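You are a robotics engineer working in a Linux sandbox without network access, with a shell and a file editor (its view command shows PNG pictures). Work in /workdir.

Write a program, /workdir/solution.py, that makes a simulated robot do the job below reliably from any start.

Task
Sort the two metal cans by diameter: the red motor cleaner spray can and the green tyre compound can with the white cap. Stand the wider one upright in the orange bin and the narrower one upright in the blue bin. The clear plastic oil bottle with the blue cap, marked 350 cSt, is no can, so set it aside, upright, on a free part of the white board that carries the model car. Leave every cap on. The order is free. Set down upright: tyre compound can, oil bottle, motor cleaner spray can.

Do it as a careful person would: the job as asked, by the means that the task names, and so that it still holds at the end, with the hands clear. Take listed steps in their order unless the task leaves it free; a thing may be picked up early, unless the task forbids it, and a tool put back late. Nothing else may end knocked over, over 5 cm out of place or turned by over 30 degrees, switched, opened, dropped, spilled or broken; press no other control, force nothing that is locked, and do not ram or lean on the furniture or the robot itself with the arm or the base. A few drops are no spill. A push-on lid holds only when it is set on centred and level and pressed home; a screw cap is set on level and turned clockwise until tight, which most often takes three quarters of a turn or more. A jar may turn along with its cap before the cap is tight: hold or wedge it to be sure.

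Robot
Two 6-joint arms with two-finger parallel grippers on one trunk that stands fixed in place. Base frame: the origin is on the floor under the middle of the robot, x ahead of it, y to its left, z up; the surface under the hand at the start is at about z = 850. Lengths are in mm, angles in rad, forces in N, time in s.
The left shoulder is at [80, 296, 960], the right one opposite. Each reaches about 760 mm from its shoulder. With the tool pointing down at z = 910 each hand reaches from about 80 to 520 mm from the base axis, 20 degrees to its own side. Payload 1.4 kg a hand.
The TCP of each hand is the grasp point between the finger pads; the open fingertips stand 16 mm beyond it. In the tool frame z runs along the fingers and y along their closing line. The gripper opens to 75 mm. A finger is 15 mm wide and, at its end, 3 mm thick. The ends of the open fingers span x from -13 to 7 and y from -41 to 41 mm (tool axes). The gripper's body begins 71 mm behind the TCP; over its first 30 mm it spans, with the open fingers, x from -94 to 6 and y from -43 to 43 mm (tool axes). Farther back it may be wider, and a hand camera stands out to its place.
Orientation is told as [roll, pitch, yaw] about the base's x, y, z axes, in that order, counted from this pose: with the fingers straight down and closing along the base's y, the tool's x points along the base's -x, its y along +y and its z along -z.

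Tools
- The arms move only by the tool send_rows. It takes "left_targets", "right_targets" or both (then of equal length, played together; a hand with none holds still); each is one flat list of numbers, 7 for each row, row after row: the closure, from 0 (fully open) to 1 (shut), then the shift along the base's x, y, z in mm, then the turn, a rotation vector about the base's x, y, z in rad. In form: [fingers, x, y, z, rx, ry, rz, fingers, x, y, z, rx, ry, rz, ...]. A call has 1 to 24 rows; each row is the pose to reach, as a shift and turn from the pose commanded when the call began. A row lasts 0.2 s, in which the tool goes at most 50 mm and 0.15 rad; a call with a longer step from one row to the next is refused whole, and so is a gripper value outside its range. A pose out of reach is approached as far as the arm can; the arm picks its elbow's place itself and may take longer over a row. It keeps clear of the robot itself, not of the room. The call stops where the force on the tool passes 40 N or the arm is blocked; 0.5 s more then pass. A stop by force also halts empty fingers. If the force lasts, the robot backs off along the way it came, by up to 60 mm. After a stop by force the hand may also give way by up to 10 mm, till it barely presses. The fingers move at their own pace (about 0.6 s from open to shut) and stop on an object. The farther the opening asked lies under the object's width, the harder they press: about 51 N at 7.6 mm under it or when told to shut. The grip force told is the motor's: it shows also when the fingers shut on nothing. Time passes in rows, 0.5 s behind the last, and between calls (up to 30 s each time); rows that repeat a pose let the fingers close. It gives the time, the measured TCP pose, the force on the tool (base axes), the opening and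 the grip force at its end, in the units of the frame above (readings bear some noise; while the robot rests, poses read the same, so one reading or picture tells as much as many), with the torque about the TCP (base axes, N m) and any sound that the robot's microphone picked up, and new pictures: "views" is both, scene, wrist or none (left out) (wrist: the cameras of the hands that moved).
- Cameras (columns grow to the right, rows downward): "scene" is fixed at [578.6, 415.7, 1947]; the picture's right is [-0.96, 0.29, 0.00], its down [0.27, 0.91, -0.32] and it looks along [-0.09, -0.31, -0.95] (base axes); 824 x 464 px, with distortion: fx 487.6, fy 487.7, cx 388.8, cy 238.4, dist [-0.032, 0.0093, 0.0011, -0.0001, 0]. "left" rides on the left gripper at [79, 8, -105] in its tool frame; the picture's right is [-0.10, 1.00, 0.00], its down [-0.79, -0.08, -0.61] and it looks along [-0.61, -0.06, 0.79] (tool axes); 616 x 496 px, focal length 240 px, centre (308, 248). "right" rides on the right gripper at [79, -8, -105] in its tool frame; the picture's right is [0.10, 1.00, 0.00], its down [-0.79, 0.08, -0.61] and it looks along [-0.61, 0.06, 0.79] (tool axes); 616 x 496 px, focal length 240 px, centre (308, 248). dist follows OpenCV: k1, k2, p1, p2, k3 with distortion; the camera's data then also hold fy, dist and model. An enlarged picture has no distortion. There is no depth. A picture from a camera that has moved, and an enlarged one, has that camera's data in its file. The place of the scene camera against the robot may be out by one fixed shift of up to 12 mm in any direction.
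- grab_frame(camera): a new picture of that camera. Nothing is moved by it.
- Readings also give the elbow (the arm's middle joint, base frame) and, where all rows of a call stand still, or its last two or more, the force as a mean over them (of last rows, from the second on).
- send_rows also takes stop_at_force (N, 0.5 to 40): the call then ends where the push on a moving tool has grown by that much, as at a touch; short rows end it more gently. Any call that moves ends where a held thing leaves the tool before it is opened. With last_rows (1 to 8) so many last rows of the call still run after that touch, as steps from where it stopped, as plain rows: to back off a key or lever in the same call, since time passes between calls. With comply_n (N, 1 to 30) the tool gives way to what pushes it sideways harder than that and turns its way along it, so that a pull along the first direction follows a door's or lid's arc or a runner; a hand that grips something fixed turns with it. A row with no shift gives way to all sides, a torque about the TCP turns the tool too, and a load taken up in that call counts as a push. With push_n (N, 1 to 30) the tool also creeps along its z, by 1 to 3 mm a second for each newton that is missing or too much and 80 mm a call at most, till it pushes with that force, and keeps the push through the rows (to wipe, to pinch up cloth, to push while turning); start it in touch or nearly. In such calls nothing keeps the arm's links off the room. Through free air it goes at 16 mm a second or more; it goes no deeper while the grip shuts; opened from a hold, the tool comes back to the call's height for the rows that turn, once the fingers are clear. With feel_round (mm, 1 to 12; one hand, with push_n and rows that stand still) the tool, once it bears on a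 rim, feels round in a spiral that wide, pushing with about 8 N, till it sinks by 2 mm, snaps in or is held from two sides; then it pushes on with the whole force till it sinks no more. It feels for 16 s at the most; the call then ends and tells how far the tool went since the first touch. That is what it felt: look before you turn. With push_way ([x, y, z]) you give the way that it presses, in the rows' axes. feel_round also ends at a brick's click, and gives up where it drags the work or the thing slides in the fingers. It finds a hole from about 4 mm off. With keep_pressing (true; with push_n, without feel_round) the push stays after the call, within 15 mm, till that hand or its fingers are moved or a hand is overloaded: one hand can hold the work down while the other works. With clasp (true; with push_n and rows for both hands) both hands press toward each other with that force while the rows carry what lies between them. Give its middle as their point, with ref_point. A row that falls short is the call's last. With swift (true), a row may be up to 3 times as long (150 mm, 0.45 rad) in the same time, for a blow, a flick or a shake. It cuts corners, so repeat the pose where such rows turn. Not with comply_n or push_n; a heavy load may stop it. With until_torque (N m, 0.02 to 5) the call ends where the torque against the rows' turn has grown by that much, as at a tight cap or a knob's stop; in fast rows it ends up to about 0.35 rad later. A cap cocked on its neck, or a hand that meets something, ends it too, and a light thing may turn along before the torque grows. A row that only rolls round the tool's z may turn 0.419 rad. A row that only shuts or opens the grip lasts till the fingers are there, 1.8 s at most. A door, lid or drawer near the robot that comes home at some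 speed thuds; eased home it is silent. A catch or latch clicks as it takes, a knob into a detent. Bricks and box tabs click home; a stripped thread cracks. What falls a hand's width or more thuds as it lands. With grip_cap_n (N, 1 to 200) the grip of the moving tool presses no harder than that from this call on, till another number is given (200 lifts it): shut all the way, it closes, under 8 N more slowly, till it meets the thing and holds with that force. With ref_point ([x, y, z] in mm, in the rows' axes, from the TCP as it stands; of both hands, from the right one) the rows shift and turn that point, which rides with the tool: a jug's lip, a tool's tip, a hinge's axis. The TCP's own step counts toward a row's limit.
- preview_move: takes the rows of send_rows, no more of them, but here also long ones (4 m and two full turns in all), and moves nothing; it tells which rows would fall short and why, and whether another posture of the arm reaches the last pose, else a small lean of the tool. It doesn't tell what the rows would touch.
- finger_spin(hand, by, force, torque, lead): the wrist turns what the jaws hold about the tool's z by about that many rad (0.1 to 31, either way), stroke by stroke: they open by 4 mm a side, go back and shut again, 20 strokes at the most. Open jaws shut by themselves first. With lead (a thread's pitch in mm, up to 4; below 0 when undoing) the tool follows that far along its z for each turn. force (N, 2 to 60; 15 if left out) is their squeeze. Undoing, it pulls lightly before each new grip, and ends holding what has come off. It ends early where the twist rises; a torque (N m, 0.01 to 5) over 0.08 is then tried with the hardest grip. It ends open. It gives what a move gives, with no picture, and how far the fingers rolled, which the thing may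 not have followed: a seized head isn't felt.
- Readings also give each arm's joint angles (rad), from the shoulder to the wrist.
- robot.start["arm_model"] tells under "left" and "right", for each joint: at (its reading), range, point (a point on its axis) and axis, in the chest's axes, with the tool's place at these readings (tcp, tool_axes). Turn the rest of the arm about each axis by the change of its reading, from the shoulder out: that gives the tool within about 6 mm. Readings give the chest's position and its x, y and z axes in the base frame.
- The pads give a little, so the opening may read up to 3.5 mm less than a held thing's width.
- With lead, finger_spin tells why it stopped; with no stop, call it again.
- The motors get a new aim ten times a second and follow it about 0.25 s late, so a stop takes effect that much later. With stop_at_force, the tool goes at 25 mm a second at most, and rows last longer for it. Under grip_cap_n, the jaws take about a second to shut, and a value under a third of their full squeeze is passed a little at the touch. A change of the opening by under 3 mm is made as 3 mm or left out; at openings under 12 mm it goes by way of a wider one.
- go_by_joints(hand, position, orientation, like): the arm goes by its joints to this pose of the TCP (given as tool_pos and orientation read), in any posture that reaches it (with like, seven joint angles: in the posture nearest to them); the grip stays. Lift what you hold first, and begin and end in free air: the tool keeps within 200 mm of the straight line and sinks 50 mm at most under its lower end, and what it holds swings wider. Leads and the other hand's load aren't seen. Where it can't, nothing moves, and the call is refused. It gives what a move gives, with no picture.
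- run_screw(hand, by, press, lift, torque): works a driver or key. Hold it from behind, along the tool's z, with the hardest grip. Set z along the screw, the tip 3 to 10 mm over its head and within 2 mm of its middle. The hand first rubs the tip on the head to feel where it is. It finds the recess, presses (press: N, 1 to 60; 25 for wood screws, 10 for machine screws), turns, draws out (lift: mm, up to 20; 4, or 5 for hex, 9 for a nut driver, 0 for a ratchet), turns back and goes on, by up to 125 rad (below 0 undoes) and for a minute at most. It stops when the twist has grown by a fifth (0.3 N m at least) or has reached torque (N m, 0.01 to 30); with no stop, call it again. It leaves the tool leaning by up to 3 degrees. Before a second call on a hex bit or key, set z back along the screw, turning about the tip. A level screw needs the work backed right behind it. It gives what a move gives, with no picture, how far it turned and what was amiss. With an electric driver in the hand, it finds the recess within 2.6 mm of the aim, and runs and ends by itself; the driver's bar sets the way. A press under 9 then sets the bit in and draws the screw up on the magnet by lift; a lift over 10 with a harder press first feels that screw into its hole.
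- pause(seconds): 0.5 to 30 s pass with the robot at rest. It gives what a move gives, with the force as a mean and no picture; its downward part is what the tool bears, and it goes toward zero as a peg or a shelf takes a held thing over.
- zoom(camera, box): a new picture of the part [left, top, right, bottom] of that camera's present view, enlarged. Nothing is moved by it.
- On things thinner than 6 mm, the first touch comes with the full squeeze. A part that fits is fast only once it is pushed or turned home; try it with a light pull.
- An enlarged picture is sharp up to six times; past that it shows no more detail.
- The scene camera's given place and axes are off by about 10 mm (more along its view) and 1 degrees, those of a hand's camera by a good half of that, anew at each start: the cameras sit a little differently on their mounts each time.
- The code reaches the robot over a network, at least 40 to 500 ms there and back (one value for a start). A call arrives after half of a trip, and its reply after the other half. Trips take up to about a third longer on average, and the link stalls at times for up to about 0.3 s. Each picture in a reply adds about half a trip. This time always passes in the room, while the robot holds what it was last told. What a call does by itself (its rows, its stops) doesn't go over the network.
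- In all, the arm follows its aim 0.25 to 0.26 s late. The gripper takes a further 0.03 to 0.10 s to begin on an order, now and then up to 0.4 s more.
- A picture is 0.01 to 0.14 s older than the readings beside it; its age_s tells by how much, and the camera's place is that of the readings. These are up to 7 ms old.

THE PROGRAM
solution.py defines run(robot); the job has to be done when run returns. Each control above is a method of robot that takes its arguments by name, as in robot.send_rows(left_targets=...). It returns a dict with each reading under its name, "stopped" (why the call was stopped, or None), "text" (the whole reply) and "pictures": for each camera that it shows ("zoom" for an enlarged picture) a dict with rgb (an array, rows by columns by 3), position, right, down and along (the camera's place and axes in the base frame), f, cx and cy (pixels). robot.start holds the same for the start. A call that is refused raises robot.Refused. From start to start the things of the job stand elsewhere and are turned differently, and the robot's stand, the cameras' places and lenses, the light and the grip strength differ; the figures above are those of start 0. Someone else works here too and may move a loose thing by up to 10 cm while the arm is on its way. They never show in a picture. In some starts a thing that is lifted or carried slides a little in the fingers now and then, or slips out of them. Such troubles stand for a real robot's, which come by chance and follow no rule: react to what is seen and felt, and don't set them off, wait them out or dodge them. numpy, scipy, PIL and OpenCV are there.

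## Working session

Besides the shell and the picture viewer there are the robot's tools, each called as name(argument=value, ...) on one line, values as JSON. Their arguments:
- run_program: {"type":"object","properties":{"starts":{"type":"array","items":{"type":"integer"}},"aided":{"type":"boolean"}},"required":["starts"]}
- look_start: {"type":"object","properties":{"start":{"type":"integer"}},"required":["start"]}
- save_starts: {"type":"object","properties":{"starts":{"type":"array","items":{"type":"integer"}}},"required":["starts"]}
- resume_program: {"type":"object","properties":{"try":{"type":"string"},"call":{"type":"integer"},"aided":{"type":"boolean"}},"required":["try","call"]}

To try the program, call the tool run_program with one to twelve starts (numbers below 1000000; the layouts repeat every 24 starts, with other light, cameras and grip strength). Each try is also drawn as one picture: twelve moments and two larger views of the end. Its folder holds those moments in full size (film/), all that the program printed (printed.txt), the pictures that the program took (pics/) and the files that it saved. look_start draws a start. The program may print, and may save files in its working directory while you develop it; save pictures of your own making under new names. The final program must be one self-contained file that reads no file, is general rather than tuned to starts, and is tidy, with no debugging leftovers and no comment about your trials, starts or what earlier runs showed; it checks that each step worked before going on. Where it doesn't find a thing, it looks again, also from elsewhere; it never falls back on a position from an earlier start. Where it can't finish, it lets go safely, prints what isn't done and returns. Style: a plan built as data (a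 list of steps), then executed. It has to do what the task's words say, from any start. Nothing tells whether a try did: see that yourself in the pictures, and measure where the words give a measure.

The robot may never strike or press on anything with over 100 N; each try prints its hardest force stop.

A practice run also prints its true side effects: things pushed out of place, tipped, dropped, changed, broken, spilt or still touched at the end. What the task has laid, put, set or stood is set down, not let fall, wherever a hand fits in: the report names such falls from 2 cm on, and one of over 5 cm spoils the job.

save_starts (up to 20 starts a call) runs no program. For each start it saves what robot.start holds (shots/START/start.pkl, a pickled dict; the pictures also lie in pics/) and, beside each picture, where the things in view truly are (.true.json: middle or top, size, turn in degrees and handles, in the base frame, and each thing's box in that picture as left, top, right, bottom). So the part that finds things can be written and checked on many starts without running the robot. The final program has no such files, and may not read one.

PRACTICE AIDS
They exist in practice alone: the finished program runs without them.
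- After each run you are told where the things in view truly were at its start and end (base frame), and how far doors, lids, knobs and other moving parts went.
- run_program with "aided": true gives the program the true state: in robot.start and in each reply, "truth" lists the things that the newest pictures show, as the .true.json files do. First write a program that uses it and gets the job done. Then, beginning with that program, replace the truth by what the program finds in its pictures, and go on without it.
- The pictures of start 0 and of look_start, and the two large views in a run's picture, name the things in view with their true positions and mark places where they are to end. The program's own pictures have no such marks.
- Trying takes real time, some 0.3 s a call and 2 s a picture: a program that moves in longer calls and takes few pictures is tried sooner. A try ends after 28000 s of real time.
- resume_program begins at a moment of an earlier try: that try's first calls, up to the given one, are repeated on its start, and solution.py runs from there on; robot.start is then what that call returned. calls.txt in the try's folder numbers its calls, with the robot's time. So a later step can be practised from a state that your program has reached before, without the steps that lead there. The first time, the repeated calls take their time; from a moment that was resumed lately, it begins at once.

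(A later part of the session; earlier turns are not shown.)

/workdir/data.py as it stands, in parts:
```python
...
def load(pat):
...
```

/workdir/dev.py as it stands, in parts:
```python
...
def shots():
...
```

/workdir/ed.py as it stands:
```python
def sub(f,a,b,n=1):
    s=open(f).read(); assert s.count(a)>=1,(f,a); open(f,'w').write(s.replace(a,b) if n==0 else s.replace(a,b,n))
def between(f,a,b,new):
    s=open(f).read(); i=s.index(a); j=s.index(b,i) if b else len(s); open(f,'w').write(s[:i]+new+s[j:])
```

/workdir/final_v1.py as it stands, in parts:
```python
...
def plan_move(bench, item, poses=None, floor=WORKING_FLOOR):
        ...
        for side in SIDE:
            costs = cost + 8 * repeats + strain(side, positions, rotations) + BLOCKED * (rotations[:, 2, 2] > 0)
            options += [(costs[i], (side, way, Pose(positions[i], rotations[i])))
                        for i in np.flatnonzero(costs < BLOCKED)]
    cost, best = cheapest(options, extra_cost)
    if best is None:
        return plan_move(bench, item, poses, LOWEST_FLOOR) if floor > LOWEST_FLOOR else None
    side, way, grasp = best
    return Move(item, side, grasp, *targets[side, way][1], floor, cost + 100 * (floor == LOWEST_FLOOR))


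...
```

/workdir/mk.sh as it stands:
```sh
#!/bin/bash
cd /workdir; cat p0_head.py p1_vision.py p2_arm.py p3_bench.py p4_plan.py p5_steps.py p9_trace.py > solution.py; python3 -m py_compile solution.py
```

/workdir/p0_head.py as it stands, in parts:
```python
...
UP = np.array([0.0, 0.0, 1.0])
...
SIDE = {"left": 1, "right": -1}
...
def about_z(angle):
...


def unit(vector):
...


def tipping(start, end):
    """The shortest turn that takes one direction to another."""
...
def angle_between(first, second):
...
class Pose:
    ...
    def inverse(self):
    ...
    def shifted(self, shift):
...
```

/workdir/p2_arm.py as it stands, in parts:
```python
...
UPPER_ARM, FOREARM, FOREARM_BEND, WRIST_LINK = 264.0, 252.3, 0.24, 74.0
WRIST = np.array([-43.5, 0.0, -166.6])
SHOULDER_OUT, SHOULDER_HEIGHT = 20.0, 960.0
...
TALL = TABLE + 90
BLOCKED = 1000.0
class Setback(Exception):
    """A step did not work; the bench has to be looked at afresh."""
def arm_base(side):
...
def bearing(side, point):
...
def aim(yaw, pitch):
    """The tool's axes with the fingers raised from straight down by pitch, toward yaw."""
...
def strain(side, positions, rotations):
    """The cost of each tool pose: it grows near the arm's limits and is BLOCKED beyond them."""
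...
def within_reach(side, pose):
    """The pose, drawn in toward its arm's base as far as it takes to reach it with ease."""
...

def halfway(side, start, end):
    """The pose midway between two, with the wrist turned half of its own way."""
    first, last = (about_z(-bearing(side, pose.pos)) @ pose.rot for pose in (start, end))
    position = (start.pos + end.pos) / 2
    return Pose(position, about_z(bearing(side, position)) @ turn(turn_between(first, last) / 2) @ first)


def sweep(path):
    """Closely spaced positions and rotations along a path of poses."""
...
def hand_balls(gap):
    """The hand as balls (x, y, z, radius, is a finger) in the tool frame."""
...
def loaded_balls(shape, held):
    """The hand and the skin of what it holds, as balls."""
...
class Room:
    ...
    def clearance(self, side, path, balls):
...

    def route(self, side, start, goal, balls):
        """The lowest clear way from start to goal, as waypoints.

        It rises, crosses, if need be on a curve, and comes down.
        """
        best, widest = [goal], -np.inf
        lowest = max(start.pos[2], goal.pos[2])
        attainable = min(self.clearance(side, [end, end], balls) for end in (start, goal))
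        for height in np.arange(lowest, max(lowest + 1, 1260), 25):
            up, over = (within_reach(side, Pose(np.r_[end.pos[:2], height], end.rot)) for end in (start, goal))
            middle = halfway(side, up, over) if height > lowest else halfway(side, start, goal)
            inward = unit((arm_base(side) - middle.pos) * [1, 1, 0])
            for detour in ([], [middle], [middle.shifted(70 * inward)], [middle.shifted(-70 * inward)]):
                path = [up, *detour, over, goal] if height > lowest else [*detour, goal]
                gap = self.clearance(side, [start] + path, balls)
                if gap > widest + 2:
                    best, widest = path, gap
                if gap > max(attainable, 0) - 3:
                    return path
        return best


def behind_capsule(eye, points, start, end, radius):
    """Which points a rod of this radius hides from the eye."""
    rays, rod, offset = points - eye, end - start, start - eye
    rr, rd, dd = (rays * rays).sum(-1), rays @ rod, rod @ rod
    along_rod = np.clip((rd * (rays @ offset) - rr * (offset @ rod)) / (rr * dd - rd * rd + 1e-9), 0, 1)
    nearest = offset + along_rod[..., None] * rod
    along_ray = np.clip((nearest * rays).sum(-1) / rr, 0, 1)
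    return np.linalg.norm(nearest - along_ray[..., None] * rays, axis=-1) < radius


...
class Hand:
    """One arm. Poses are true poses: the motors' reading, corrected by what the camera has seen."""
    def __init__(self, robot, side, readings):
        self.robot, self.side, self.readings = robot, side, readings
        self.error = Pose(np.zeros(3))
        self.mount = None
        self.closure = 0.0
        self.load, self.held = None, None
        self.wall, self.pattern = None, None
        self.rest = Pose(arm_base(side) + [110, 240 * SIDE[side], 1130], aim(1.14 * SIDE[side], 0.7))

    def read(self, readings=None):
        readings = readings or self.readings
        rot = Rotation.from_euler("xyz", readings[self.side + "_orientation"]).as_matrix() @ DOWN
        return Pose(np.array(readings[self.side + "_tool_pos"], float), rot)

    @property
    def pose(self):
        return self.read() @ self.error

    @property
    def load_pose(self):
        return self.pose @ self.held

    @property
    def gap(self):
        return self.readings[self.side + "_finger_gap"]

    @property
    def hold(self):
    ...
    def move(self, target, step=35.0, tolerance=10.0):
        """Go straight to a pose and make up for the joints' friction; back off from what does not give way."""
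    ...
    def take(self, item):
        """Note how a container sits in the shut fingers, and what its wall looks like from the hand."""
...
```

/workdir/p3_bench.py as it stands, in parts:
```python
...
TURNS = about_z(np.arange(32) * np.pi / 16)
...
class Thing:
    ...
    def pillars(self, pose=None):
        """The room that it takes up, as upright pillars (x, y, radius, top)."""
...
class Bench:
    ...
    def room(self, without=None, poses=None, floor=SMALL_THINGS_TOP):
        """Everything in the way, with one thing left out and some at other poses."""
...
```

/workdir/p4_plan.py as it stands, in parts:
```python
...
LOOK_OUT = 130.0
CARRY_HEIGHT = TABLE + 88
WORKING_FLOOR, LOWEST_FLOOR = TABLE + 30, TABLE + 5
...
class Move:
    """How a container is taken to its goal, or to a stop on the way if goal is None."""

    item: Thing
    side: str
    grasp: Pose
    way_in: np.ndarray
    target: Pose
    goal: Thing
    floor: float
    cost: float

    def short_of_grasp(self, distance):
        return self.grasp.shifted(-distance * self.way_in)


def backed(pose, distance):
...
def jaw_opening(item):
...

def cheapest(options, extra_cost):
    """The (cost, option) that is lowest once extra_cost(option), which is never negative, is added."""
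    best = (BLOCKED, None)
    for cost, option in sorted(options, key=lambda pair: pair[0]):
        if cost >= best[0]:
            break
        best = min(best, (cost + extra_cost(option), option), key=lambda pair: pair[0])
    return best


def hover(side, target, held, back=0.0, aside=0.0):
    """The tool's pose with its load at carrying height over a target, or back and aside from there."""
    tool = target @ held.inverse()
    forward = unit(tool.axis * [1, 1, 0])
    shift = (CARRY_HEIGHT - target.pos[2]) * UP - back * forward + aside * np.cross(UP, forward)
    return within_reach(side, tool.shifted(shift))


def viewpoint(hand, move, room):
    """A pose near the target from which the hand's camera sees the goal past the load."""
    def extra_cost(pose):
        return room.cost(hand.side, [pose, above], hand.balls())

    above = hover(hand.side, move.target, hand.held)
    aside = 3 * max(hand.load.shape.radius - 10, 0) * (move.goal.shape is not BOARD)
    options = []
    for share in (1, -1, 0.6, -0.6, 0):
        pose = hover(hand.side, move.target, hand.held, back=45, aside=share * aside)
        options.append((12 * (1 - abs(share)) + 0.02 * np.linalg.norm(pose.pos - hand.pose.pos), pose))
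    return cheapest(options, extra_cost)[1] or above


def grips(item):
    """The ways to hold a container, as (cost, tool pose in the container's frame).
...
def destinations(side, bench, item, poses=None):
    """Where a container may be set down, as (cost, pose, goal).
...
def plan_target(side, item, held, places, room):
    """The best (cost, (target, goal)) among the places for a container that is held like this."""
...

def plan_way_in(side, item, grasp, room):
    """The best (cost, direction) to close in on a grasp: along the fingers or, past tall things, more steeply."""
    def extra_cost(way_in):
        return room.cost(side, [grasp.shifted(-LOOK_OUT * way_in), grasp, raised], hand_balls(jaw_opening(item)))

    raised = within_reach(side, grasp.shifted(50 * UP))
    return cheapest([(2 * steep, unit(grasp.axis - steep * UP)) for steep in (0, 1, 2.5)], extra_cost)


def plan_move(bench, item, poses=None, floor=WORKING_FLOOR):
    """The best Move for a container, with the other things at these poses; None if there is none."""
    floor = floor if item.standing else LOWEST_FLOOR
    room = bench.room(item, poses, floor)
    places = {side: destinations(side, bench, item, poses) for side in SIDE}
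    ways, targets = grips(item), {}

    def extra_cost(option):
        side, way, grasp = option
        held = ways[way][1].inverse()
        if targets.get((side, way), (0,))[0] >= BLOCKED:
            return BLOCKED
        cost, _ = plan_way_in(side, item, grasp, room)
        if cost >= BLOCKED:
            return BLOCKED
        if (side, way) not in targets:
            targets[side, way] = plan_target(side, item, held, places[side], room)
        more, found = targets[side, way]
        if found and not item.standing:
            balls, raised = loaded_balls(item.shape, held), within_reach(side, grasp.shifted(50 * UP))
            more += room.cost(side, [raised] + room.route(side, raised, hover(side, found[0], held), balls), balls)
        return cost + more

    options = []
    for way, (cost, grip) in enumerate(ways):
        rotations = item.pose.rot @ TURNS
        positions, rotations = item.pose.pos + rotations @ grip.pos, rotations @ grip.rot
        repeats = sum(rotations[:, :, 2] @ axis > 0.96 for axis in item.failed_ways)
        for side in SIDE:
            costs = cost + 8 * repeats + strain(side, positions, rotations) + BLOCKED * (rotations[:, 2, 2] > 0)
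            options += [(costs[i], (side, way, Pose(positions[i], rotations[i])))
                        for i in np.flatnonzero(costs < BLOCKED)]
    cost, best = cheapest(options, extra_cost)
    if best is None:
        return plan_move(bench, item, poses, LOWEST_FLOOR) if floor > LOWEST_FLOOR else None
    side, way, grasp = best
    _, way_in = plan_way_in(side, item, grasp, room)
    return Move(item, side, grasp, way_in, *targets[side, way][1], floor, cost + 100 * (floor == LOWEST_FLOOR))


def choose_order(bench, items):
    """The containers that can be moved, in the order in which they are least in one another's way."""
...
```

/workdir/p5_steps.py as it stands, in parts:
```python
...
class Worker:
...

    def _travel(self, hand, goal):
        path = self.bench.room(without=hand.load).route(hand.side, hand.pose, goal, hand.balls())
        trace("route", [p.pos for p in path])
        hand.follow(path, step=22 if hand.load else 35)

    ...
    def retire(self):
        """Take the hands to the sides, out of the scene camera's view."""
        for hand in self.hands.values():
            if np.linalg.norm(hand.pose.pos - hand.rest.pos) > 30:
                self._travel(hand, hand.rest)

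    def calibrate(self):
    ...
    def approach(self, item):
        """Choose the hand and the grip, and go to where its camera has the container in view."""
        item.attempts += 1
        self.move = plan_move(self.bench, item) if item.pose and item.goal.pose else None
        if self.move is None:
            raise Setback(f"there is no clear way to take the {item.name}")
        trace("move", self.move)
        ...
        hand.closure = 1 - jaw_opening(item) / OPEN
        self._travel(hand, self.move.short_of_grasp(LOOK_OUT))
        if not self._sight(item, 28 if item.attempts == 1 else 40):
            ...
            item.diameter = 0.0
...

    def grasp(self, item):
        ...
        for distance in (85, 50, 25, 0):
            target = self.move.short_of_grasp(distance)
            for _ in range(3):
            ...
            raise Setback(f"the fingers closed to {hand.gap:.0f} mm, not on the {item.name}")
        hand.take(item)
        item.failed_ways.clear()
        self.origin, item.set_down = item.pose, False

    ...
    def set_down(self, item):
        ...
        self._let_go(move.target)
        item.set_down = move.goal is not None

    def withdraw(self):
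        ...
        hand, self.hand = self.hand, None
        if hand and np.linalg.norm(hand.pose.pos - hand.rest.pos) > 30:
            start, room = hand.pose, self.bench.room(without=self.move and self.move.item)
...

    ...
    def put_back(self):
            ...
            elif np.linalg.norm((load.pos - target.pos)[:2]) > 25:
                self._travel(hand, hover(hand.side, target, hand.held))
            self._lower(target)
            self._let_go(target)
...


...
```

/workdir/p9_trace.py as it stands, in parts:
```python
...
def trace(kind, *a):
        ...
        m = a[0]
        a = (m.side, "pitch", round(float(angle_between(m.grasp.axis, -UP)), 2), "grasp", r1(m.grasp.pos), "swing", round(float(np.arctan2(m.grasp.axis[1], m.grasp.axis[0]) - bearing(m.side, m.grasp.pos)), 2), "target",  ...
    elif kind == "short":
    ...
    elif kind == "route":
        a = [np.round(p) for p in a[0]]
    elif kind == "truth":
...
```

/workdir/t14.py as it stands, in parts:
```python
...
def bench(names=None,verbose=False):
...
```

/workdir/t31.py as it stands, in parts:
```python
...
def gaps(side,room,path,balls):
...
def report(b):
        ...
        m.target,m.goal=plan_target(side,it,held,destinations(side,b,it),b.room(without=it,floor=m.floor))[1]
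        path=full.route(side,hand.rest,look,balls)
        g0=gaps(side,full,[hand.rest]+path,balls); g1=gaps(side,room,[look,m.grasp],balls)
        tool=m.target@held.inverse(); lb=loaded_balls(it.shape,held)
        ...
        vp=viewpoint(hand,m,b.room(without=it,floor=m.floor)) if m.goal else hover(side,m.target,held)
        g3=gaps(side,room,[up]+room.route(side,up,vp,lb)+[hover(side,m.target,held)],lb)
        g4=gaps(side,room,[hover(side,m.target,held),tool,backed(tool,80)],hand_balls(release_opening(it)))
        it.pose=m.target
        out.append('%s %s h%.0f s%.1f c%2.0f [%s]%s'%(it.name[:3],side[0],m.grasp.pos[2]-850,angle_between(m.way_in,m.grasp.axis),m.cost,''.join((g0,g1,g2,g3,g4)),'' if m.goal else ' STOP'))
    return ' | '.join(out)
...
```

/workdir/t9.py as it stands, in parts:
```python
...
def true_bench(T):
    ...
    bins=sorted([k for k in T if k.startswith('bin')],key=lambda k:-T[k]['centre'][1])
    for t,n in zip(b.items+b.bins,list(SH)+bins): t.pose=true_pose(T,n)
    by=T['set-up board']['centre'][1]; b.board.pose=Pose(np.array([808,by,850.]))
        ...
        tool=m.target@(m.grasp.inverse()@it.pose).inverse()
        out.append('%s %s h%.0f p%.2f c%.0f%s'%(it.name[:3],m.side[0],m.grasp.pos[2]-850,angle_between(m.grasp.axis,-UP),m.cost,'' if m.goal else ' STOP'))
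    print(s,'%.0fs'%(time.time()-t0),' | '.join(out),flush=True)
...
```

```bash
cd /workdir && sed -i "s/zip(b.items+b.bins,list(SH)+bins)/zip((b.items if os.environ.get('SWAP') else [b.spray_can,b.tyre_can,b.bottle])+b.bins,list(SH)+bins)/" t9.py && (python3 t31.py > /tmp/real.txt &) ; cat > t33.py <<'EOF'
from t31 import *
for s,st,T in shots():
    if s!=23: continue
    b=true_bench(T)
    for it in b.items:
        m=plan_move(b,it); hand=Hand(None,m.side,{}); side=m.side
        if it is b.bottle:
            full=b.room(); balls=hand_balls(jaw_opening(it)); start,goal=hand.rest,m.short_of_grasp(LOOK_OUT)
            for height in np.arange(1130,1260,25):
                up, over = (within_reach(side, Pose(np.r_[end.pos[:2], height], end.rot)) for end in (start, goal))
                print(height,over.pos,[{int(k):round(v) for k,v in full.gaps(side,p,balls).items() if v<25} for p in ([start,up],[up,over],[up,halfway(side,up,over),over],[over,goal])])
        it.pose=m.target
EOF
SWAP=1 python3 t33.py; sleep 420; cat /tmp/real.txt
```

```text
1130 [ 373.5  128.1 1130. ] [{}, {850: -65}, {850: -200}, {850: -65}]
1155 [ 470.    75.3 1155. ] [{}, {850: -200}, {850: -200}, {850: -200}]
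1180 [ 470.    75.3 1180. ] [{}, {850: -200}, {850: -200}, {850: -200}]
1205 [ 456.8   82.5 1205. ] [{850: -5}, {850: -200}, {850: -200}, {850: -200}]
1230 [ 443.7   89.7 1230. ] [{850: -65}, {850: -200}, {850: -200}, {850: -200}]
1255 [ 426.2   99.3 1255. ] [{850: -200}, {850: -200}, {850: -200}, {850: -200}]
 0 12s tyr l h38 s0.0 c 6 [25 25 25 25 20 ] | mot l h122 s0.0 c 0 [25 25 25 25 25 ] | oil l h44 s0.0 c15 [25 24 24 25  8 ]
 1 14s mot l h122 s0.0 c 0 [25 25 25 25 25 ] | oil l h44 s0.0 c16 [25 21 21 25  8 ] | tyr r h38 s0.0 c 4 [25 24 24 25 21 ]
 2 16s tyr r h38 s0.0 c 8 [25 25 25 25 22 ] | mot l h122 s0.0 c 1 [25 24*24*25 25 ] | oil l h44 s0.0 c17 [25 18 18 25  9 ]
 3 15s tyr r h38 s0.0 c 4 [25 25 25 25 21 ] | mot r h122 s0.0 c 0 [25 25 25 25 25 ] | oil r h44 s0.0 c22 [25 12 12 21  5 ]
 4 20s tyr r h38 s0.0 c 9 [25 25 25 25 20 ] | mot l h122 s0.0 c 0 [25 25 25 25 25 ] | oil l h44 s0.0 c18 [25 25 25 25  8 ]
 5 19s mot l h122 s0.0 c 1 [25 25 25 25 25 ] | oil l h44 s0.0 c16 [25 13 13 25  9 ] | tyr r h38 s0.0 c 5 [25 25 25 25 22 ]
 6 17s tyr r h38 s0.0 c 9 [25 19 19 25 22 ] | mot l h122 s0.0 c 0 [25 25 25 25 25 ] | oil r h44 s0.0 c22 [25 15 15 22  5 ]
 7 15s mot l h124 s0.0 c 0 [25 25 25 25 25 ] | oil l h44 s0.0 c16 [25 25 25 25  8 ] | tyr r h38 s0.0 c 5 [25 21 21 25 23 ]
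 8 16s tyr r h38 s0.0 c 8 [25 23 23 25 21 ] | mot l h122 s0.0 c 0 [25 25 25 25 25 ] | oil r h44 s0.0 c25 [25 17 17 21  5 ]
 9 15s tyr r h38 s0.0 c 7 [25 25 25 25 23 ] | mot r h122 s0.0 c 0 [25 25 25 25 25 ] | oil r h44 s0.0 c21 [25 25 25 22  5 ]
12 22s tyr r h38 s0.0 c10 [25 13 13 25 23 ] | mot l h124 s0.0 c 0 [25 25 25 25 25 ] | oil l h44 s0.0 c19 [25 25 25 25  8 ]
13 10s tyr r h38 s0.0 c 3 [25 25 25 25 23 ] | mot l h122 s0.0 c 1 [25 25 25 25 25 ] | oil l h44 s0.0 c17 [25 25 25 24* 8 ]
14 17s mot l h122 s0.0 c 1 [25 25 25 25 25 ] | oil l h44 s0.0 c18 [25 25 25 25  8 ] | tyr l h38 s0.0 c 6 [25 19 19 25 22 ]
15 18s mot r h122 s0.0 c 1 [25 25 25 25 25 ] | oil r h44 s0.0 c43 [25  9  9 24*-0 ] | tyr r h38 s0.0 c 4 [25 25 25 25 22 ]
16 21s tyr r h38 s0.0 c 7 [25 20 20 25 21 ] | mot l h122 s0.0 c 0 [25 25 25 25 25 ] | oil r h44 s0.0 c27 [25 16 16 22  5 ]
17 16s tyr r h38 s0.0 c 8 [25 19 19 25 23 ] | mot l h122 s0.0 c 1 [25 25 25 25 25 ] | oil l h44 s0.0 c16 [25 25 25 25  9 ]
18 12s tyr r h38 s0.0 c 5 [25 22 22 25 22 ] | mot l h122 s0.0 c 0 [25 25 25 25 25 ] | oil r h44 s0.0 c20 [25 14 14 22  5 ]
19 15s tyr r h38 s0.0 c 7 [25 16 16 25 20 ] | mot l h122 s0.0 c 1 [25 25 25 25 25 ] | oil l h44 s0.0 c14 [25 25 25 25  8 ]
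20 14s tyr r h38 s0.0 c 6 [25 25 25 25 23 ] | mot l h124 s0.0 c 1 [25 25 25 25 25 ] | oil l h44 s0.0 c15 [25 23 23 25  9 ]
21 18s tyr r h38 s0.0 c 9 [25 22 22 25 21 ] | mot l h122 s0.0 c 1 [25 25 25 25 25 ] | oil r h44 s0.0 c23 [25 21 21 25  4 ]
22 13s mot l h122 s0.0 c 3 [25 24*24*25 25 ] | oil l h44 s0.0 c21 [25 25 25 25  8 ] | tyr r h38 s0.0 c 4 [25 19 19 25 25 ]
23 20s mot l h122 s0.0 c 0 [25 25 25 25 25 ] | oil l h44 s0.0 c20 [-7*17 17 25  9 ] | tyr r h38 s0.0 c 4 [25 25 25 25 20 ]
```

```bash
cd /workdir && cat > /tmp/e1.py <<'EOF'
from ed import *
between('p2_arm.py', '''    def route(self, side, start, goal, balls):
''', '''def behind_capsule''', '''    def route(self, side, start, goal, balls):
        """The lowest clear way from start to goal, as waypoints, and whether it is clear.

        It rises, crosses, if need be on a curve or with the wrist straightened, and comes down.
        """
        best, widest = [goal], -np.inf
        lowest = max(start.pos[2], goal.pos[2])
        attainable = min(self.clearance(side, [end, end], balls) for end in (start, goal))
        for ends in ((start, goal), (straightened(side, start), straightened(side, goal))):
            for height in np.arange(lowest, max(lowest + 1, 1260), 25):
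                up, over = (within_reach(side, Pose(np.r_[end.pos[:2], height], end.rot)) for end in ends)
                middle = halfway(side, up, over) if height > lowest else halfway(side, start, goal)
                inward = unit((arm_base(side) - middle.pos) * [1, 1, 0])
                for detour in ([], [middle], [middle.shifted(70 * inward)], [middle.shifted(-70 * inward)]):
                    path = [up, *detour, over, goal] if height > lowest else [*detour, goal]
                    gap = self.clearance(side, [start] + path, balls)
                    if gap > widest + 2:
                        best, widest = path, gap
                    if gap > max(attainable, 0) - 3:
                        return path, True
        return best, widest > min(attainable, 3) - 3


''')
sub('p2_arm.py', '''def halfway(side''', '''def straightened(side, pose):
    """The pose, turned about the vertical until the fingers point straight out from the arm's base."""
    ahead = np.cross(pose.rot[:, 1], UP)
    return Pose(pose.pos, about_z(bearing(side, pose.pos) - np.arctan2(ahead[1], ahead[0])) @ pose.rot)


def rest_pose(side):
    return Pose(arm_base(side) + [110, 240 * SIDE[side], 1130], aim(1.14 * SIDE[side], 0.7))


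def halfway(side''')
sub('p2_arm.py', '''        self.rest = Pose(arm_base(side) + [110, 240 * SIDE[side], 1130], aim(1.14 * SIDE[side], 0.7))
''', '')
sub('p2_arm.py', '''    @property
    def hold(self):''', '''    @property
    def resting(self):
        return np.linalg.norm(self.pose.pos - rest_pose(self.side).pos) < 30

    @property
    def hold(self):''')
between('p4_plan.py', '''def cheapest(''', '''def hover(''', '''def cheapest(options, *extra_costs):
    """The (cost, option) that is lowest once each extra_cost(option), which is never negative, is added."""
    best = (BLOCKED, None)
    for cost, option in sorted(options, key=lambda pair: pair[0]):
        for extra_cost in extra_costs:
            if cost < best[0]:
                cost += extra_cost(option)
        if cost < best[0]:
            best = (cost, option)
    return best


''')
between('p4_plan.py', '''def plan_move(''', '''    options = []
    for way, (cost, grip)''', '''def plan_move(bench, item, poses=None, floor=WORKING_FLOOR):
    """The best Move for a container, with the other things at these poses; None if there is none."""
    def known_cost(option):
        return BLOCKED * (targets.get(option[:2], (0,))[0] >= BLOCKED)

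    def grasp_cost(option):
        side, _, grasp = option
        return plan_way_in(side, item, grasp, room)[0]

    def target_cost(option):
        side, way, _ = option
        if (side, way) not in targets:
            targets[side, way] = plan_target(side, item, ways[way][1].inverse(), places[side], room)
        return targets[side, way][0]

    def travel_cost(option):
        side, way, grasp = option
        held, (_, (target, _)) = ways[way][1].inverse(), targets[side, way]
        look_out = grasp.shifted(-LOOK_OUT * plan_way_in(side, item, grasp, room)[1])
        lifted = within_reach(side, grasp.shifted((CARRY_HEIGHT - item.pose.pos[2]) * UP))
        trips = ((bench.room(None, poses, floor), rest_pose(side), look_out, hand_balls(jaw_opening(item))),
                 (room, lifted, hover(side, target, held), loaded_balls(item.shape, held)))
        return sum(space.cost(side, [start] + space.route(side, start, end, balls)[0], balls) / 2
                   for space, start, end, balls in trips)

    floor = floor if item.standing else LOWEST_FLOOR
    room = bench.room(item, poses, floor)
    places = {side: destinations(side, bench, item, poses) for side in SIDE}
    ways, targets = grips(item), {}
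''')
sub('p4_plan.py', '''        return sum(space.cost(side, [start] + space.route(side, start, end, balls)[0], balls) / 2
''', '''        return sum(space.cost(side, [start] + space.route(side, start, end, balls)[0], balls)
''')
sub('p4_plan.py', '''    cost, best = cheapest(options, extra_cost)
    if best is None:''', '''    cost, best = cheapest(options, known_cost, grasp_cost, target_cost, travel_cost)
    if best is None:''')
sub('p5_steps.py', '''    def _travel(self, hand, goal):
        path = self.bench.room(without=hand.load).route(hand.side, hand.pose, goal, hand.balls())
        trace("route", [p.pos for p in path])
''', '''    def _travel(self, hand, goal, must=False):
        """Go to a pose by a clear way or, if the hand must get there, by the best there is."""
        path, clear = self.bench.room(without=hand.load).route(hand.side, hand.pose, goal, hand.balls())
        trace("route", [p.pos for p in path], clear)
        if not clear and not must:
            raise Setback(f"there is no clear way for the {hand.side} hand")
''')
sub('p5_steps.py', '''            if np.linalg.norm(hand.pose.pos - hand.rest.pos) > 30:
                self._travel(hand, hand.rest)
''', '''            if not hand.resting:
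                self._travel(hand, rest_pose(hand.side), must=True)
''')
sub('p5_steps.py', 'if hand and np.linalg.norm(hand.pose.pos - hand.rest.pos) > 30:', 'if hand and not hand.resting:')
sub('p5_steps.py', '''                self._travel(hand, hover(hand.side, target, hand.held))
''', '''                self._travel(hand, hover(hand.side, target, hand.held), must=True)
''')
sub('p5_steps.py', '''        hand.take(item)
        item.failed_ways.clear()
''', '''        hand.take(item)
''')
sub('p5_steps.py', '''        item.set_down = move.goal is not None
''', '''        item.set_down, item.failed_ways = move.goal is not None, []
''')
sub('p9_trace.py', '''        a = [np.round(p) for p in a[0]]''', '''        a = [np.round(p) for p in a[0]] + ["" if a[1] else "NOT CLEAR"]''')
sub('t31.py','hand.rest','rest_pose(side)',0)
sub('t31.py','look,balls)\n','look,balls)[0]\n')
sub('t31.py','room.route(side,up,vp,lb)','room.route(side,up,vp,lb)[0]')
EOF
PYTHONPATH=. python3 /tmp/e1.py && ./mk.sh && grep -n "\.rest\b" p[0-9]*.py; sed -n '/^def plan_move/,/^def choose_order/p' p4_plan.py | sed -n 24,48p; (SWAP=1 python3 t31.py > /tmp/swap.txt &); python3 t31.py | cut -c1-150
```

```text
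                   for space, start, end, balls in trips)

    floor = floor if item.standing else LOWEST_FLOOR
    room = bench.room(item, poses, floor)
    places = {side: destinations(side, bench, item, poses) for side in SIDE}
    ways, targets = grips(item), {}
    options = []
    for way, (cost, grip) in enumerate(ways):
        rotations = item.pose.rot @ TURNS
        positions, rotations = item.pose.pos + rotations @ grip.pos, rotations @ grip.rot
        repeats = sum(rotations[:, :, 2] @ axis > 0.96 for axis in item.failed_ways)
        for side in SIDE:
            costs = cost + 8 * repeats + strain(side, positions, rotations) + BLOCKED * (rotations[:, 2, 2] > 0)
            options += [(costs[i], (side, way, Pose(positions[i], rotations[i])))
                        for i in np.flatnonzero(costs < BLOCKED)]
    cost, best = cheapest(options, known_cost, grasp_cost, target_cost, travel_cost)
    if best is None:
        return plan_move(bench, item, poses, LOWEST_FLOOR) if floor > LOWEST_FLOOR else None
    side, way, grasp = best
    _, way_in = plan_way_in(side, item, grasp, room)
    return Move(item, side, grasp, way_in, *targets[side, way][1], floor, cost + 100 * (floor == LOWEST_FLOOR))


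def choose_order(bench, items):
 0 19s tyr l h38 s0.0 c 6 [25 25 25 25 20 ] | mot l h122 s0.0 c 0 [25 25 25 25 25 ] | oil l h44 s0.0 c15 [25 24 24 25  8 ]
 1 15s mot l h122 s0.0 c 0 [25 25 25 25 25 ] | oil l h44 s0.0 c16 [25 21 21 25  8 ] | tyr r h38 s0.0 c 4 [25 24 24 25 21 ]
 2 18s tyr r h38 s0.0 c 8 [25 25 25 25 22 ] | mot l h122 s0.0 c 1 [25 24*24*25 25 ] | oil l h44 s0.0 c17 [25 18 18 25  9 ]
 3 14s tyr r h38 s0.0 c 4 [25 25 25 25 21 ] | mot r h122 s0.0 c 0 [25 25 25 25 25 ] | oil r h44 s0.0 c23 [25 22 22 25  4 ]
 4 25s tyr r h38 s0.0 c 9 [25 25 25 25 20 ] | mot l h122 s0.0 c 0 [25 25 25 25 25 ] | oil l h44 s0.0 c18 [25 25 25 25  8 ]
 5 20s tyr r h38 s0.0 c 5 [25 25 25 25 22 ] | mot l h122 s0.0 c 1 [25 25 25 25 25 ] | oil l h44 s0.0 c17 [25 11 11 25  9 ]
 6 19s tyr r h38 s0.0 c 9 [25 19 19 25 22 ] | mot l h122 s0.0 c 0 [25 25 25 25 25 ] | oil r h44 s0.0 c22 [25 15 15 22  5 ]
 7 16s mot l h124 s0.0 c 0 [25 25 25 25 25 ] | oil l h44 s0.0 c16 [25 25 25 25  8 ] | tyr r h38 s0.0 c 5 [25 21 21 25 23 ]
 8 17s tyr r h38 s0.0 c 8 [25 23 23 25 21 ] | mot l h122 s0.0 c 0 [25 25 25 25 25 ] | oil r h44 s0.0 c25 [25 23 23 25  4 ]
 9 15s tyr r h38 s0.0 c 7 [25 25 25 25 23 ] | mot r h122 s0.0 c 0 [25 25 25 25 25 ] | oil r h44 s0.0 c21 [25 25 25 25  4 ]
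12 25s tyr r h38 s0.0 c10 [25 13 13 25 23 ] | mot l h124 s0.0 c 0 [25 25 25 25 25 ] | oil l h44 s0.0 c19 [25 25 25 25  8 ]
13 13s tyr r h38 s0.0 c 3 [25 25 25 25 23 ] | mot l h122 s0.0 c 1 [25 25 25 25 25 ] | oil l h44 s0.0 c17 [25 25 25 24* 8 ]
14 21s mot l h122 s0.0 c 1 [25 25 25 25 25 ] | oil l h44 s0.0 c18 [25 25 25 25  8 ] | tyr l h38 s0.0 c 6 [25 19 19 25 22 ]
15 20s mot r h122 s0.0 c 1 [25 25 25 25 25 ] | oil r h44 s0.0 c44 [25  9  9 24*-0 ] | tyr r h38 s0.0 c 4 [25 25 25 25 22 ]
16 25s tyr r h38 s0.0 c 7 [25 20 20 25 21 ] | mot l h122 s0.0 c 0 [25 25 25 25 25 ] | oil r h44 s0.0 c27 [25 16 16 22  5 ]
17 17s tyr r h38 s0.0 c 8 [25 19 19 25 23 ] | mot l h122 s0.0 c 1 [25 25 25 25 25 ] | oil l h44 s0.0 c16 [25 25 25 25  9 ]
18 15s tyr r h38 s0.0 c 5 [25 22 22 25 22 ] | mot l h122 s0.0 c 0 [25 25 25 25 25 ] | oil r h44 s0.0 c21 [25 14 14 22  5 ]
19 19s tyr r h38 s0.0 c 7 [25 16 16 25 20 ] | mot l h122 s0.0 c 1 [25 25 25 25 25 ] | oil l h44 s0.0 c14 [25 25 25 25  8 ]
20 19s tyr r h38 s0.0 c 6 [25 25 25 25 23 ] | mot l h124 s0.0 c 1 [25 25 25 25 25 ] | oil l h44 s0.0 c15 [25 23 23 25  9 ]
21 21s tyr r h38 s0.0 c 9 [25 22 22 25 21 ] | mot l h122 s0.0 c 1 [25 25 25 25 25 ] | oil r h44 s0.0 c23 [25 21 21 25  4 ]
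22 17s mot l h122 s0.0 c 3 [25 24*24*25 25 ] | oil l h44 s0.0 c21 [25 25 25 25  8 ] | tyr r h38 s0.0 c 4 [25 19 19 25 25 ]
23 25s mot l h122 s0.0 c 0 [25 25 25 25 25 ] | oil l h44 s0.0 c23 [24*17 17 25  8 ] | tyr r h38 s0.0 c 4 [25 25 25 25 20 ]
```

```bash
cd /workdir && cut -c1-150 /tmp/swap.txt | grep -v "s0.0.*s0.0.*s0.0" | head; cat moved.py | head -30; head -c 600 runs/028_start98/truth.jsonl; echo; cat kin.py | head -40
```

```text
import re,glob,sys
import numpy as np
for f in sorted(glob.glob('/workdir/runs/%s_start*/trace.txt'%sys.argv[1])):
    pos={}; step=''; out=[]
    for l in open(f):
        if l.startswith('DROP') or 'slipped' in l: break
        if l.startswith('step'): step=l[5:].strip()
        if l.startswith('truth'):
            for k,c in re.findall(r"\('([^']*)', \[(.*?)\]",l):
                c=np.array(c.split(','),float)
                if k in pos and np.linalg.norm((c-pos[k])[:2])>12 and abs(c[2]-pos[k][2])<3 and c[2]<945 and not (step.split()[0] in('lift','carry','set_down') and {'oil':'dam'}.get(step.split()[1],step.split()[1][:3])==k[:3]): out.append('%s %s @%s'%(k,(c-pos[k])[:2],step[:18]))
                pos[k]=c
    if out: print(f[14:-10],out)
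[1, [{"name": "tyre compound can", "centre": [527.0, -80.0, 897.0], "size": [52.0, 52.0, 90.0], "yaw": -90.0, "tilt": 4, "foot_top_z": [850.0, 943.0]}, {"name": "parts bin", "centre": [345.0, -77.0, 875.0], "size": [95.0, 150.0, 50.0], "yaw": 155.0, "tilt": 0, "foot_top_z": [850.0, 900.0]}, {"name": "damper oil bottle", "centre": [527.0, 60.0, 905.0], "size": [37.0, 37.0, 110.0], "yaw": 129.0, "tilt": 0, "foot_top_z": [850.0, 960.0]}, {"name": "set-up board", "centre": [808.0, 100.0, 860.0], "size": [295.0, 419.0, 14.0], "yaw": -90.0, "tilt": 0, "foot_top_z": [853.0, 867.0]}, {"name": "motor c
def reach_margin(hand,p,R):
    side=1 if hand=='left' else -1
    W=p-166.6*R[:,2]-43.5*R[:,0]
    d=W[:2]-[60,300*side]; r=np.hypot(*d); out=np.r_[d/r,0]; lat=np.array([-out[1],out[0],0])
    z=R[:,2]; sw=np.arcsin(z@lat); ph=np.arctan2(z@out,z[2])%(2*np.pi)
    a=np.array([r-20-74*np.sin(ph),W[2]-960-74*np.cos(ph)]); L=np.hypot(*a)
    if L>510: return -1
    up=np.arctan2(a[0],a[1])-np.arccos((264**2+L*L-252.3**2)/(2*264*L))
    fore=up+np.pi-np.arccos((264**2+252.3**2-L*L)/(2*264*252.3))
    return min(1.536-abs(ph-fore-0.24),1.536-abs(sw),up+1.5)
```

```bash
cd /workdir && cat > nudges.py <<'EOF'
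import sys,glob,json,numpy as np
for f in sorted(glob.glob('runs/%s_start*/truth.jsonl'%sys.argv[1])):
    R=[json.loads(l) for l in open(f)]; out=[]
    for n,zs in (('motor cleaner can',(943,945)),('tyre compound can',(899,)),('damper oil bottle',(922,)),('measuring cup',(879,)),('set-up board',(860,))):
        S=[(k,np.array(t['centre']),t.get('tilt',0)) for k,T in R for t in T if t['name']==n]
        if not S: continue
        ev=[]
        for i in range(1,len(S)):
            if np.abs(S[i][1]-S[i-1][1]).max()>=2 or abs(S[i][2]-S[i-1][2])>=2: ev.append(i)
        groups=[]
        for i in ev:
            if groups and S[i][0]-S[groups[-1][-1]][0]<14: groups[-1].append(i)
            else: groups.append([i])
        for g in groups:
            d=S[g[-1]][1]-S[g[0]-1][1]
            if max(S[i][1][2] for i in g)-S[g[0]-1][1][2]<15: out.append('%s@%d %s t%d'%(n[:5],S[g[0]][0],d.astype(int).tolist(),max(S[i][2] for i in g)))
    if out: print(f[5:-12],'; '.join(out)[:170])
EOF
python3 nudges.py '02[2-8]' | head -30; python3 - <<'EOF'
import pickle,numpy as np
st=pickle.load(open('/workdir/shots/0/start.pkl','rb'))
m=st['arm_model']['left']
print({k:(v if k not in('joints',) else [(np.round(j['point']).tolist(),np.round(j['axis'],2).tolist()) for j in v]) for k,v in m.items()})
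EOF
```

```text
022_start57 motor@197 [-9, -9, 0] t4
023_start70 motor@99 [-24, 1, 0] t0
023_start74 motor@136 [-5, 4, 0] t0
023_start77 dampe@259 [1, 2, 0] t90; dampe@303 [0, 2, 0] t90
025_start95 motor@91 [2, 5, 0] t0
028_start98 motor@134 [2, 61, -27] t70
{'at': [0.19705, 0.13247, 0.0, 2.07014, 0.93567, 1.57795, 0.19268], 'range': [[-2.58309, 3.01942], [-1.53589, 2.05949], [0.0, 0.0], [0.03491, 3.05433], [-1.53589, 1.53589], [0.03491, 3.10669], [-2.05949, 2.05949]], 'point': [[60.0, 300.0, -40.9], [79.6, 296.1, 0.0], [79.6, 296.1, 0.0], [113.8, 289.2, 261.7], [342.5, 243.6, 165.4], [381.4, 235.8, 91.5], [342.9, 243.8, 56.1]], 'axis': [[0.0, 0.0, -1.0], [0.1957, 0.9807, 0.0], [0.0, 0.0, 0.0], [0.1957, 0.9807, 0.0], [0.1957, 0.9807, 0.0], [0.9807, -0.1957, 0.0033], [-0.0046, -0.0064, 1.0]], 'slides': [False, False, False, False, False, False, False], 'tcp': [299.5, 244.8, -75.1], 'tool_axes': [[-1.0, 0.0044, -0.0046], [0.0043, 1.0, 0.0064], [0.0046, 0.0064, -1.0]]}
```

```bash
cd /workdir && cat > /tmp/ctx.py <<'EOF'
import sys
for run,k in (('022_start57',197),('023_start70',99),('023_start74',136),('025_start95',91)):
    t=[float(l.split()[1]) for l in open(f'runs/{run}/calls.txt') if int(l.split()[0])==k][0]
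    L=[l.rstrip() for l in open(f'runs/{run}/trace.txt') if l.startswith(('send','step','move','route'))]
    i=min((i for i,l in enumerate(L) if l.startswith('send')),key=lambda i:abs(float(L[i].split()[2])-t))
    print('==',run,t,[l for l in L[:i] if l.startswith('step')][-1],'|',[l for l in L[:i] if l.startswith('move')][-1][:85])
    for l in L[i-2:i+2]: print('   ',l[:100])
EOF
python3 /tmp/ctx.py
```

```text
== 022_start57 283.7 step lift motor cleaner spray can | move right pitch 0.7 grasp [499.9 -25.9 972. ] swing 0.04 target [352.6 131.4 853.1] 
    send r 282.1 [502.4 -25.1 971.6] F [-1.3, -0.5, 0.8] gap 64.8 57.8
    step lift motor cleaner spray can
    send r 283.7 [495.1 -29.1 975.8] F [-9.1, -5.9, -7.2] gap 64.8 58.4
    send r 285.1 [502.5 -25.5 989.7] F [-7.5, -4.7, -6.8] gap 64.8 57.6
== 023_start70 122.1 step lift motor cleaner spray can | move left pitch 0.7 grasp [513.6 287.2 972.1] swing 0.03 target [375.4 266.5 852.9] c
    send l 119.8 [517.7 286.2 971.6] F [-0.4, -0.4, 1.0] gap 65.0 55.5
    step lift motor cleaner spray can
    send l 122.1 [516.8 286.3 990.2] F [-2.3, -0.1, 0.5] gap 62.7 56.0
    send l 124.6 [ 518.4  285.9 1068.2] F [0.5, -0.2, 0.2] gap 0.0 43.1 stopped in row 5 (left hand): th
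== 023_start74 175.6 step grasp oil bottle | move left pitch 0.8 grasp [529.7  61.5 894.1] swing -0.31 target [645.1 203.2 866.7] 
    send l 173.0 [ 471.5  126.7 1006.1] F [-4.9, -1.9, 23.4] gap 63.0 0.1
    step grasp oil bottle
    send l 175.6 [463.6 109.3 885.5] F [-3.4, 1.9, 1.2] gap 63.0 0.1
    send l 177.5 [484.9 100.1 942.3] F [1.3, 1.1, -2.7] gap 63.0 0.0
== 025_start95 192.2 step approach oil bottle | move left pitch 0.8 grasp [468.9 -13.5 894.1] swing -0.92 target [636.6 212.6 868.3] 
    route [ 391.  311. 1059.] [469.  79. 985.]
    send l 189.1 [ 385.9  315.3 1058.8] F [2.4, -0.5, 1.9] gap 63.0 0.0
    send l 192.2 [471.7  80.1 989.8] F [-11.0, 3.7, -3.3] gap 63.0 0.0
    step grasp oil bottle
```

```bash
cd /workdir && cat > t34.py <<'EOF'
from t9 import *
def forearm(side,positions,rotations):
    wrist = positions + rotations @ WRIST - arm_base(side)
    out = unit(wrist * [1, 1, 0]); along = rotations[..., 2]
    pitch = np.arctan2((along * out).sum(-1), along[..., 2]) % (2 * np.pi)
    ahead = (wrist * out).sum(-1) - SHOULDER_OUT - WRIST_LINK * np.sin(pitch)
    above = wrist[..., 2] - SHOULDER_HEIGHT - WRIST_LINK * np.cos(pitch)
    span = np.hypot(ahead, above)
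    upper = np.arctan2(ahead, above) - np.arccos(np.clip((UPPER_ARM ** 2 + span ** 2 - FOREARM ** 2) / (2 * UPPER_ARM * span), -1, 1))
    P=lambda a,b: arm_base(side)+out*(a+SHOULDER_OUT)[:,None]+(b+SHOULDER_HEIGHT)[:,None]*UP
    j,e=P(ahead,above),P(UPPER_ARM*np.sin(upper),UPPER_ARM*np.cos(upper))
    return np.concatenate([j+s*(e-j) for s in np.linspace(0,1,8)])
def fgap(side,path,room):
    C=forearm(side,*sweep(path)); p=room.pillars[room.pillars[:,3]>TALL]
    be=cdist(C[:,:2],p[:,:2])-p[:,2]; ab=C[:,2:]-p[:,3]
    return (np.where((be>0)&(ab>0),np.hypot(be,ab),np.maximum(be,ab))-35).min()
for s,st,T in shots():
    if s>23 or s%2!=int(sys.argv[1]): continue
    b=true_bench(T); out=[]
    for it in choose_order(b,b.items):
        m=plan_move(b,it); side=m.side; room=b.room(without=it); held=m.grasp.inverse()@it.pose
        m.target,m.goal=plan_target(side,it,held,destinations(side,b,it),b.room(without=it,floor=m.floor))[1]
        look=m.short_of_grasp(LOOK_OUT); lb=loaded_balls(it.shape,held); up=within_reach(side,m.grasp.shifted((CARRY_HEIGHT-it.pose.pos[2])*UP))
        tool=m.target@held.inverse(); vp=hover(side,m.target,held,back=45)
        g=[fgap(side,p,room) for p in ([rest_pose(side)]+b.room().route(side,rest_pose(side),look,hand_balls(63))[0],[look,m.grasp],[up]+room.route(side,up,vp,lb)[0],[hover(side,m.target,held),tool,backed(tool,100)])]
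        out.append('%s %s %s'%(it.name[:3],side[0],' '.join('%3.0f'%min(x,99) for x in g))); it.pose=m.target
    print('%2d'%s,' | '.join(out),flush=True)
EOF
(python3 t34.py 1 > /tmp/odd.txt &); python3 t34.py 0; sleep 15; cat /tmp/odd.txt
```

```text
 0 tyr l  99  99  99  99 | mot l  99  99  99  99 | oil l  99  99  99  99
 2 tyr r  99  99  99  99 | mot l  99  99  99  99 | oil l  99  99  99  51
 4 tyr r  99  99  99  99 | mot l  99  99  99  99 | oil l  99  99  99  99
 6 tyr r  99  99  99  99 | mot l  99  99  99  99 | oil r  99  99  99  99
 8 tyr r  99  99  99  99 | mot l  99  99  99  99 | oil r  99  99  99  99
12 tyr r  99  99  99  99 | mot l  99  99  99  99 | oil l  99  99  99  99
14 mot l  99  99  99  99 | oil l  99  99  99  99 | tyr l  99  99  99  99
16 tyr r  99  99  99  99 | mot l  99  99  99  99 | oil r  99  99  99  99
18 tyr r  99  99  99  99 | mot l  99  99  99  99 | oil r  99  99  99  99
20 tyr r  99  99  99  99 | mot l  99  99  99  99 | oil l  99  80  99  50
22 mot l  99  99  99  99 | oil l  99  56  99  49 | tyr r  99  99  99  99
 1 mot l  99  99  99  99 | oil l  99  99  99  99 | tyr r  99  99  99  99
 3 tyr r  99  99  99  99 | mot r  99  99  99  99 | oil r  99  99  99  99
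 5 tyr r  99  99  99  99 | mot l  99  99  99  99 | oil l  99  99  99  48
 7 mot l  99  99  99  99 | oil l  99  99  99  77 | tyr r  99  99  99  99
 9 tyr r  99  99  99  99 | mot r  99  99  99  99 | oil r  99  99  99  99
13 tyr r  99  99  99  99 | mot l  99  99  99  99 | oil l  99  99  99  57
15 mot r  99  99  99  99 | oil r  99  99  99  99 | tyr r  99  99  99  99
17 tyr r  99  99  99  99 | mot l  99  99  99  99 | oil l  99  78  99  58
19 tyr r  99  99  99  99 | mot l  99  99  99  99 | oil l  99  99  99  99
21 tyr r  99  99  99  99 | mot l  99  99  99  99 | oil r  99  99  99  99
23 mot l  99  99  99  99 | oil l  99  83  99  50 | tyr r  99  99  99  99
```

```bash
cd /workdir && cat > /tmp/e1.py <<'EOF'
from ed import *
between('p4_plan.py','def plan_way_in(','def plan_move(','')
sub('p4_plan.py','''    way_in: np.ndarray
''','')
sub('p4_plan.py','''
    def short_of_grasp(self, distance):
        return self.grasp.shifted(-distance * self.way_in)
''','')
sub('p4_plan.py','''        return plan_way_in(side, item, grasp, room)[0]
''','''        raised = within_reach(side, grasp.shifted(50 * UP))
        return room.cost(side, [backed(grasp, LOOK_OUT), grasp, raised], hand_balls(jaw_opening(item)))
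''')
sub('p4_plan.py','''        look_out = grasp.shifted(-LOOK_OUT * plan_way_in(side, item, grasp, room)[1])
''','')
sub('p4_plan.py','''        trips = ((bench.room(None, poses, floor), rest_pose(side), look_out, hand_balls(jaw_opening(item))),
''','''        trips = ((whole_room, rest_pose(side), backed(grasp, LOOK_OUT), hand_balls(jaw_opening(item))),
''')
sub('p4_plan.py','''    room = bench.room(item, poses, floor)
    places =''','''    room, whole_room = bench.room(item, poses, floor), bench.room(None, poses, floor)
    places =''')
sub('p4_plan.py','''    _, way_in = plan_way_in(side, item, grasp, room)
    return Move(item, side, grasp, way_in, *targets''','''    return Move(item, side, grasp, *targets''')
sub('p5_steps.py','self.move.short_of_grasp(LOOK_OUT)','backed(self.move.grasp, LOOK_OUT)')
sub('p5_steps.py','self.move.short_of_grasp(distance)','backed(self.move.grasp, distance)')
sub('p9_trace.py',''', "steep", round(float(angle_between(m.way_in, m.grasp.axis)), 2))''',')')
for f in ('t31.py','t34.py'):
    sub(f,'m.short_of_grasp(LOOK_OUT)','backed(m.grasp,LOOK_OUT)')
sub('t31.py','angle_between(m.way_in,m.grasp.axis)','angle_between(m.grasp.axis,-UP)')
EOF
PYTHONPATH=. python3 /tmp/e1.py && ./mk.sh; grep "^inspect" runs/028_start98/trace.txt | tail -7 | cut -c1-120; cat > t35.py <<'EOF'
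from t9 import *
for s,st,T in shots():
    if s!=2: continue
    b=true_bench(T)
    b.tyre_can.pose=Pose(np.array([350,-76,853.])); b.bottle.pose=Pose(np.array([654,210,867.]))
    b.orange_bin.pose=Pose(np.array([356,360,850.]),about_z(np.radians(177)))
    ax=unit(np.array([19,-90,34.])); b.spray_can.pose=Pose(np.array([365,338,916.])-89*ax,tipping(UP,ax))
    t0=time.time(); m=plan_move(b,b.spray_can); print(m and (m.side,m.grasp.pos,m.grasp.axis,m.cost,m.target.pos,m.target.axis),time.time()-t0)
    it=b.spray_can; room=b.room(it,None,LOWEST_FLOOR)
    for way,(c,grip) in enumerate(grips(it)):
        R=it.pose.rot@TURNS; P,R=it.pose.pos+R@grip.pos,R@grip.rot
        ok=np.flatnonzero((strain('left',P,R)<BLOCKED)&(R[:,2,2]<0))
        g=[room.clearance('left',[backed(Pose(P[i],R[i]),130),Pose(P[i],R[i])],hand_balls(75)) for i in ok]
        if len(ok): print(way,len(ok),round(max(g)),round(plan_target('left',it,grip.inverse(),destinations('left',b,it),room)[0]),end=' | ')
EOF
python3 t35.py
```

```text
inspect blue bin [344.97 -71.33 849.83] [-0.  0.  1.] 0.83
inspect white board [807.53 104.72 849.84] [ 0. -0.  1.] 0.78
inspect tyre compound can [348.35 -71.99 853.16] [-0.  0.  1.] 0.69
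inspect motor cleaner spray can [366.26 272.99 895.62] [-0.14  0.99 -0.05] 0.46
inspect oil bottle [652.09 214.89 867.11] [-0.  0.  1.] 0.7
inspect orange bin [354.27 364.21 849.82] [0. 0. 1.] 0.71
inspect blue bin [344.93 -71.28 849.76] [-0.  0.  1.] 0.83
('left', array([369.2, 308.9, 931.8]), array([ 0.3,  0.2, -0.9]), np.float64(125.2876388110109), array([490. , 326.1, 850. ]), array([0., 0., 1.])) 1.8579936027526855
0 10 -65 7 | 1 1 -200 14 | 2 11 0 7 | 3 1 -200 14 | 4 11 6 7 | 5 3 -200 15 | 6 11 5 7 | 7 4 -5 15 | 8 10 11 7 | 9 6 14 17 | 10 9 12 8 | 11 7 13 22 | 12 8 13 9 | 13 7 13 213 | 14 7 14 21 | 15 6 13 227 | 16 7 13 254 | 17 6 14 250 | 18 6 7 262 | 19 7 9 263 | 20 6 -35 266 | 21 7 -5 264 | 22 5 -200 266 | 23 7 -15 267 | 24 3 -200 267 | 25 6 -16 275 | 
```

```bash
cd /workdir && grep "^inspect motor" runs/028_start98/trace.txt | tail -20 | head -13 | cut -c32-120; python3 - <<'EOF'
import glob,os,cv2,numpy as np
fs=sorted(glob.glob('/workdir/runs/028_start98/pics/*_zoom.png'),key=lambda f:int(os.path.basename(f).split('_')[0]))
im=cv2.imread(fs[-6]); cv2.imwrite('/tmp/a.png',cv2.resize(im,(420,420),interpolation=cv2.INTER_AREA)); print(fs[-6])
EOF
```

```text
 [513.95 149.52 850.05] [-0. -0.  1.] 0.8
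 [360.54 280.93 853.11] [-0.  0.  1.] 0.67
 [379.24 290.63 852.99] [0. 0. 1.] 0.08
 [348.48 388.25 850.01] [0.03 0.   1.  ] 0.16
 [324.09 376.57 850.02] [0.01 0.   1.  ] 0.14
 [338.78 438.02 850.  ] [0.01 0.01 1.  ] 0.15
 [415.97 -63.96 850.  ] [0. 0. 1.] 0.13
 [362.5  278.04 883.69] [-0.12  0.99 -0.01] 0.42
 [329.36 539.41 882.73] [ 0.13 -0.99  0.  ] 0.41
 [339.56 464.44 882.35] [ 0.12 -0.99  0.01] 0.32
 [344.14 423.43 880.31] [ 0.21 -0.85  0.48] 0.46
 [352.46 330.24 866.63] [0.27 0.4  0.88] 0.26
 [369.57 276.21 887.85] [-0.17  0.99 -0.01] 0.43
/workdir/runs/028_start98/pics/288_zoom.png
```

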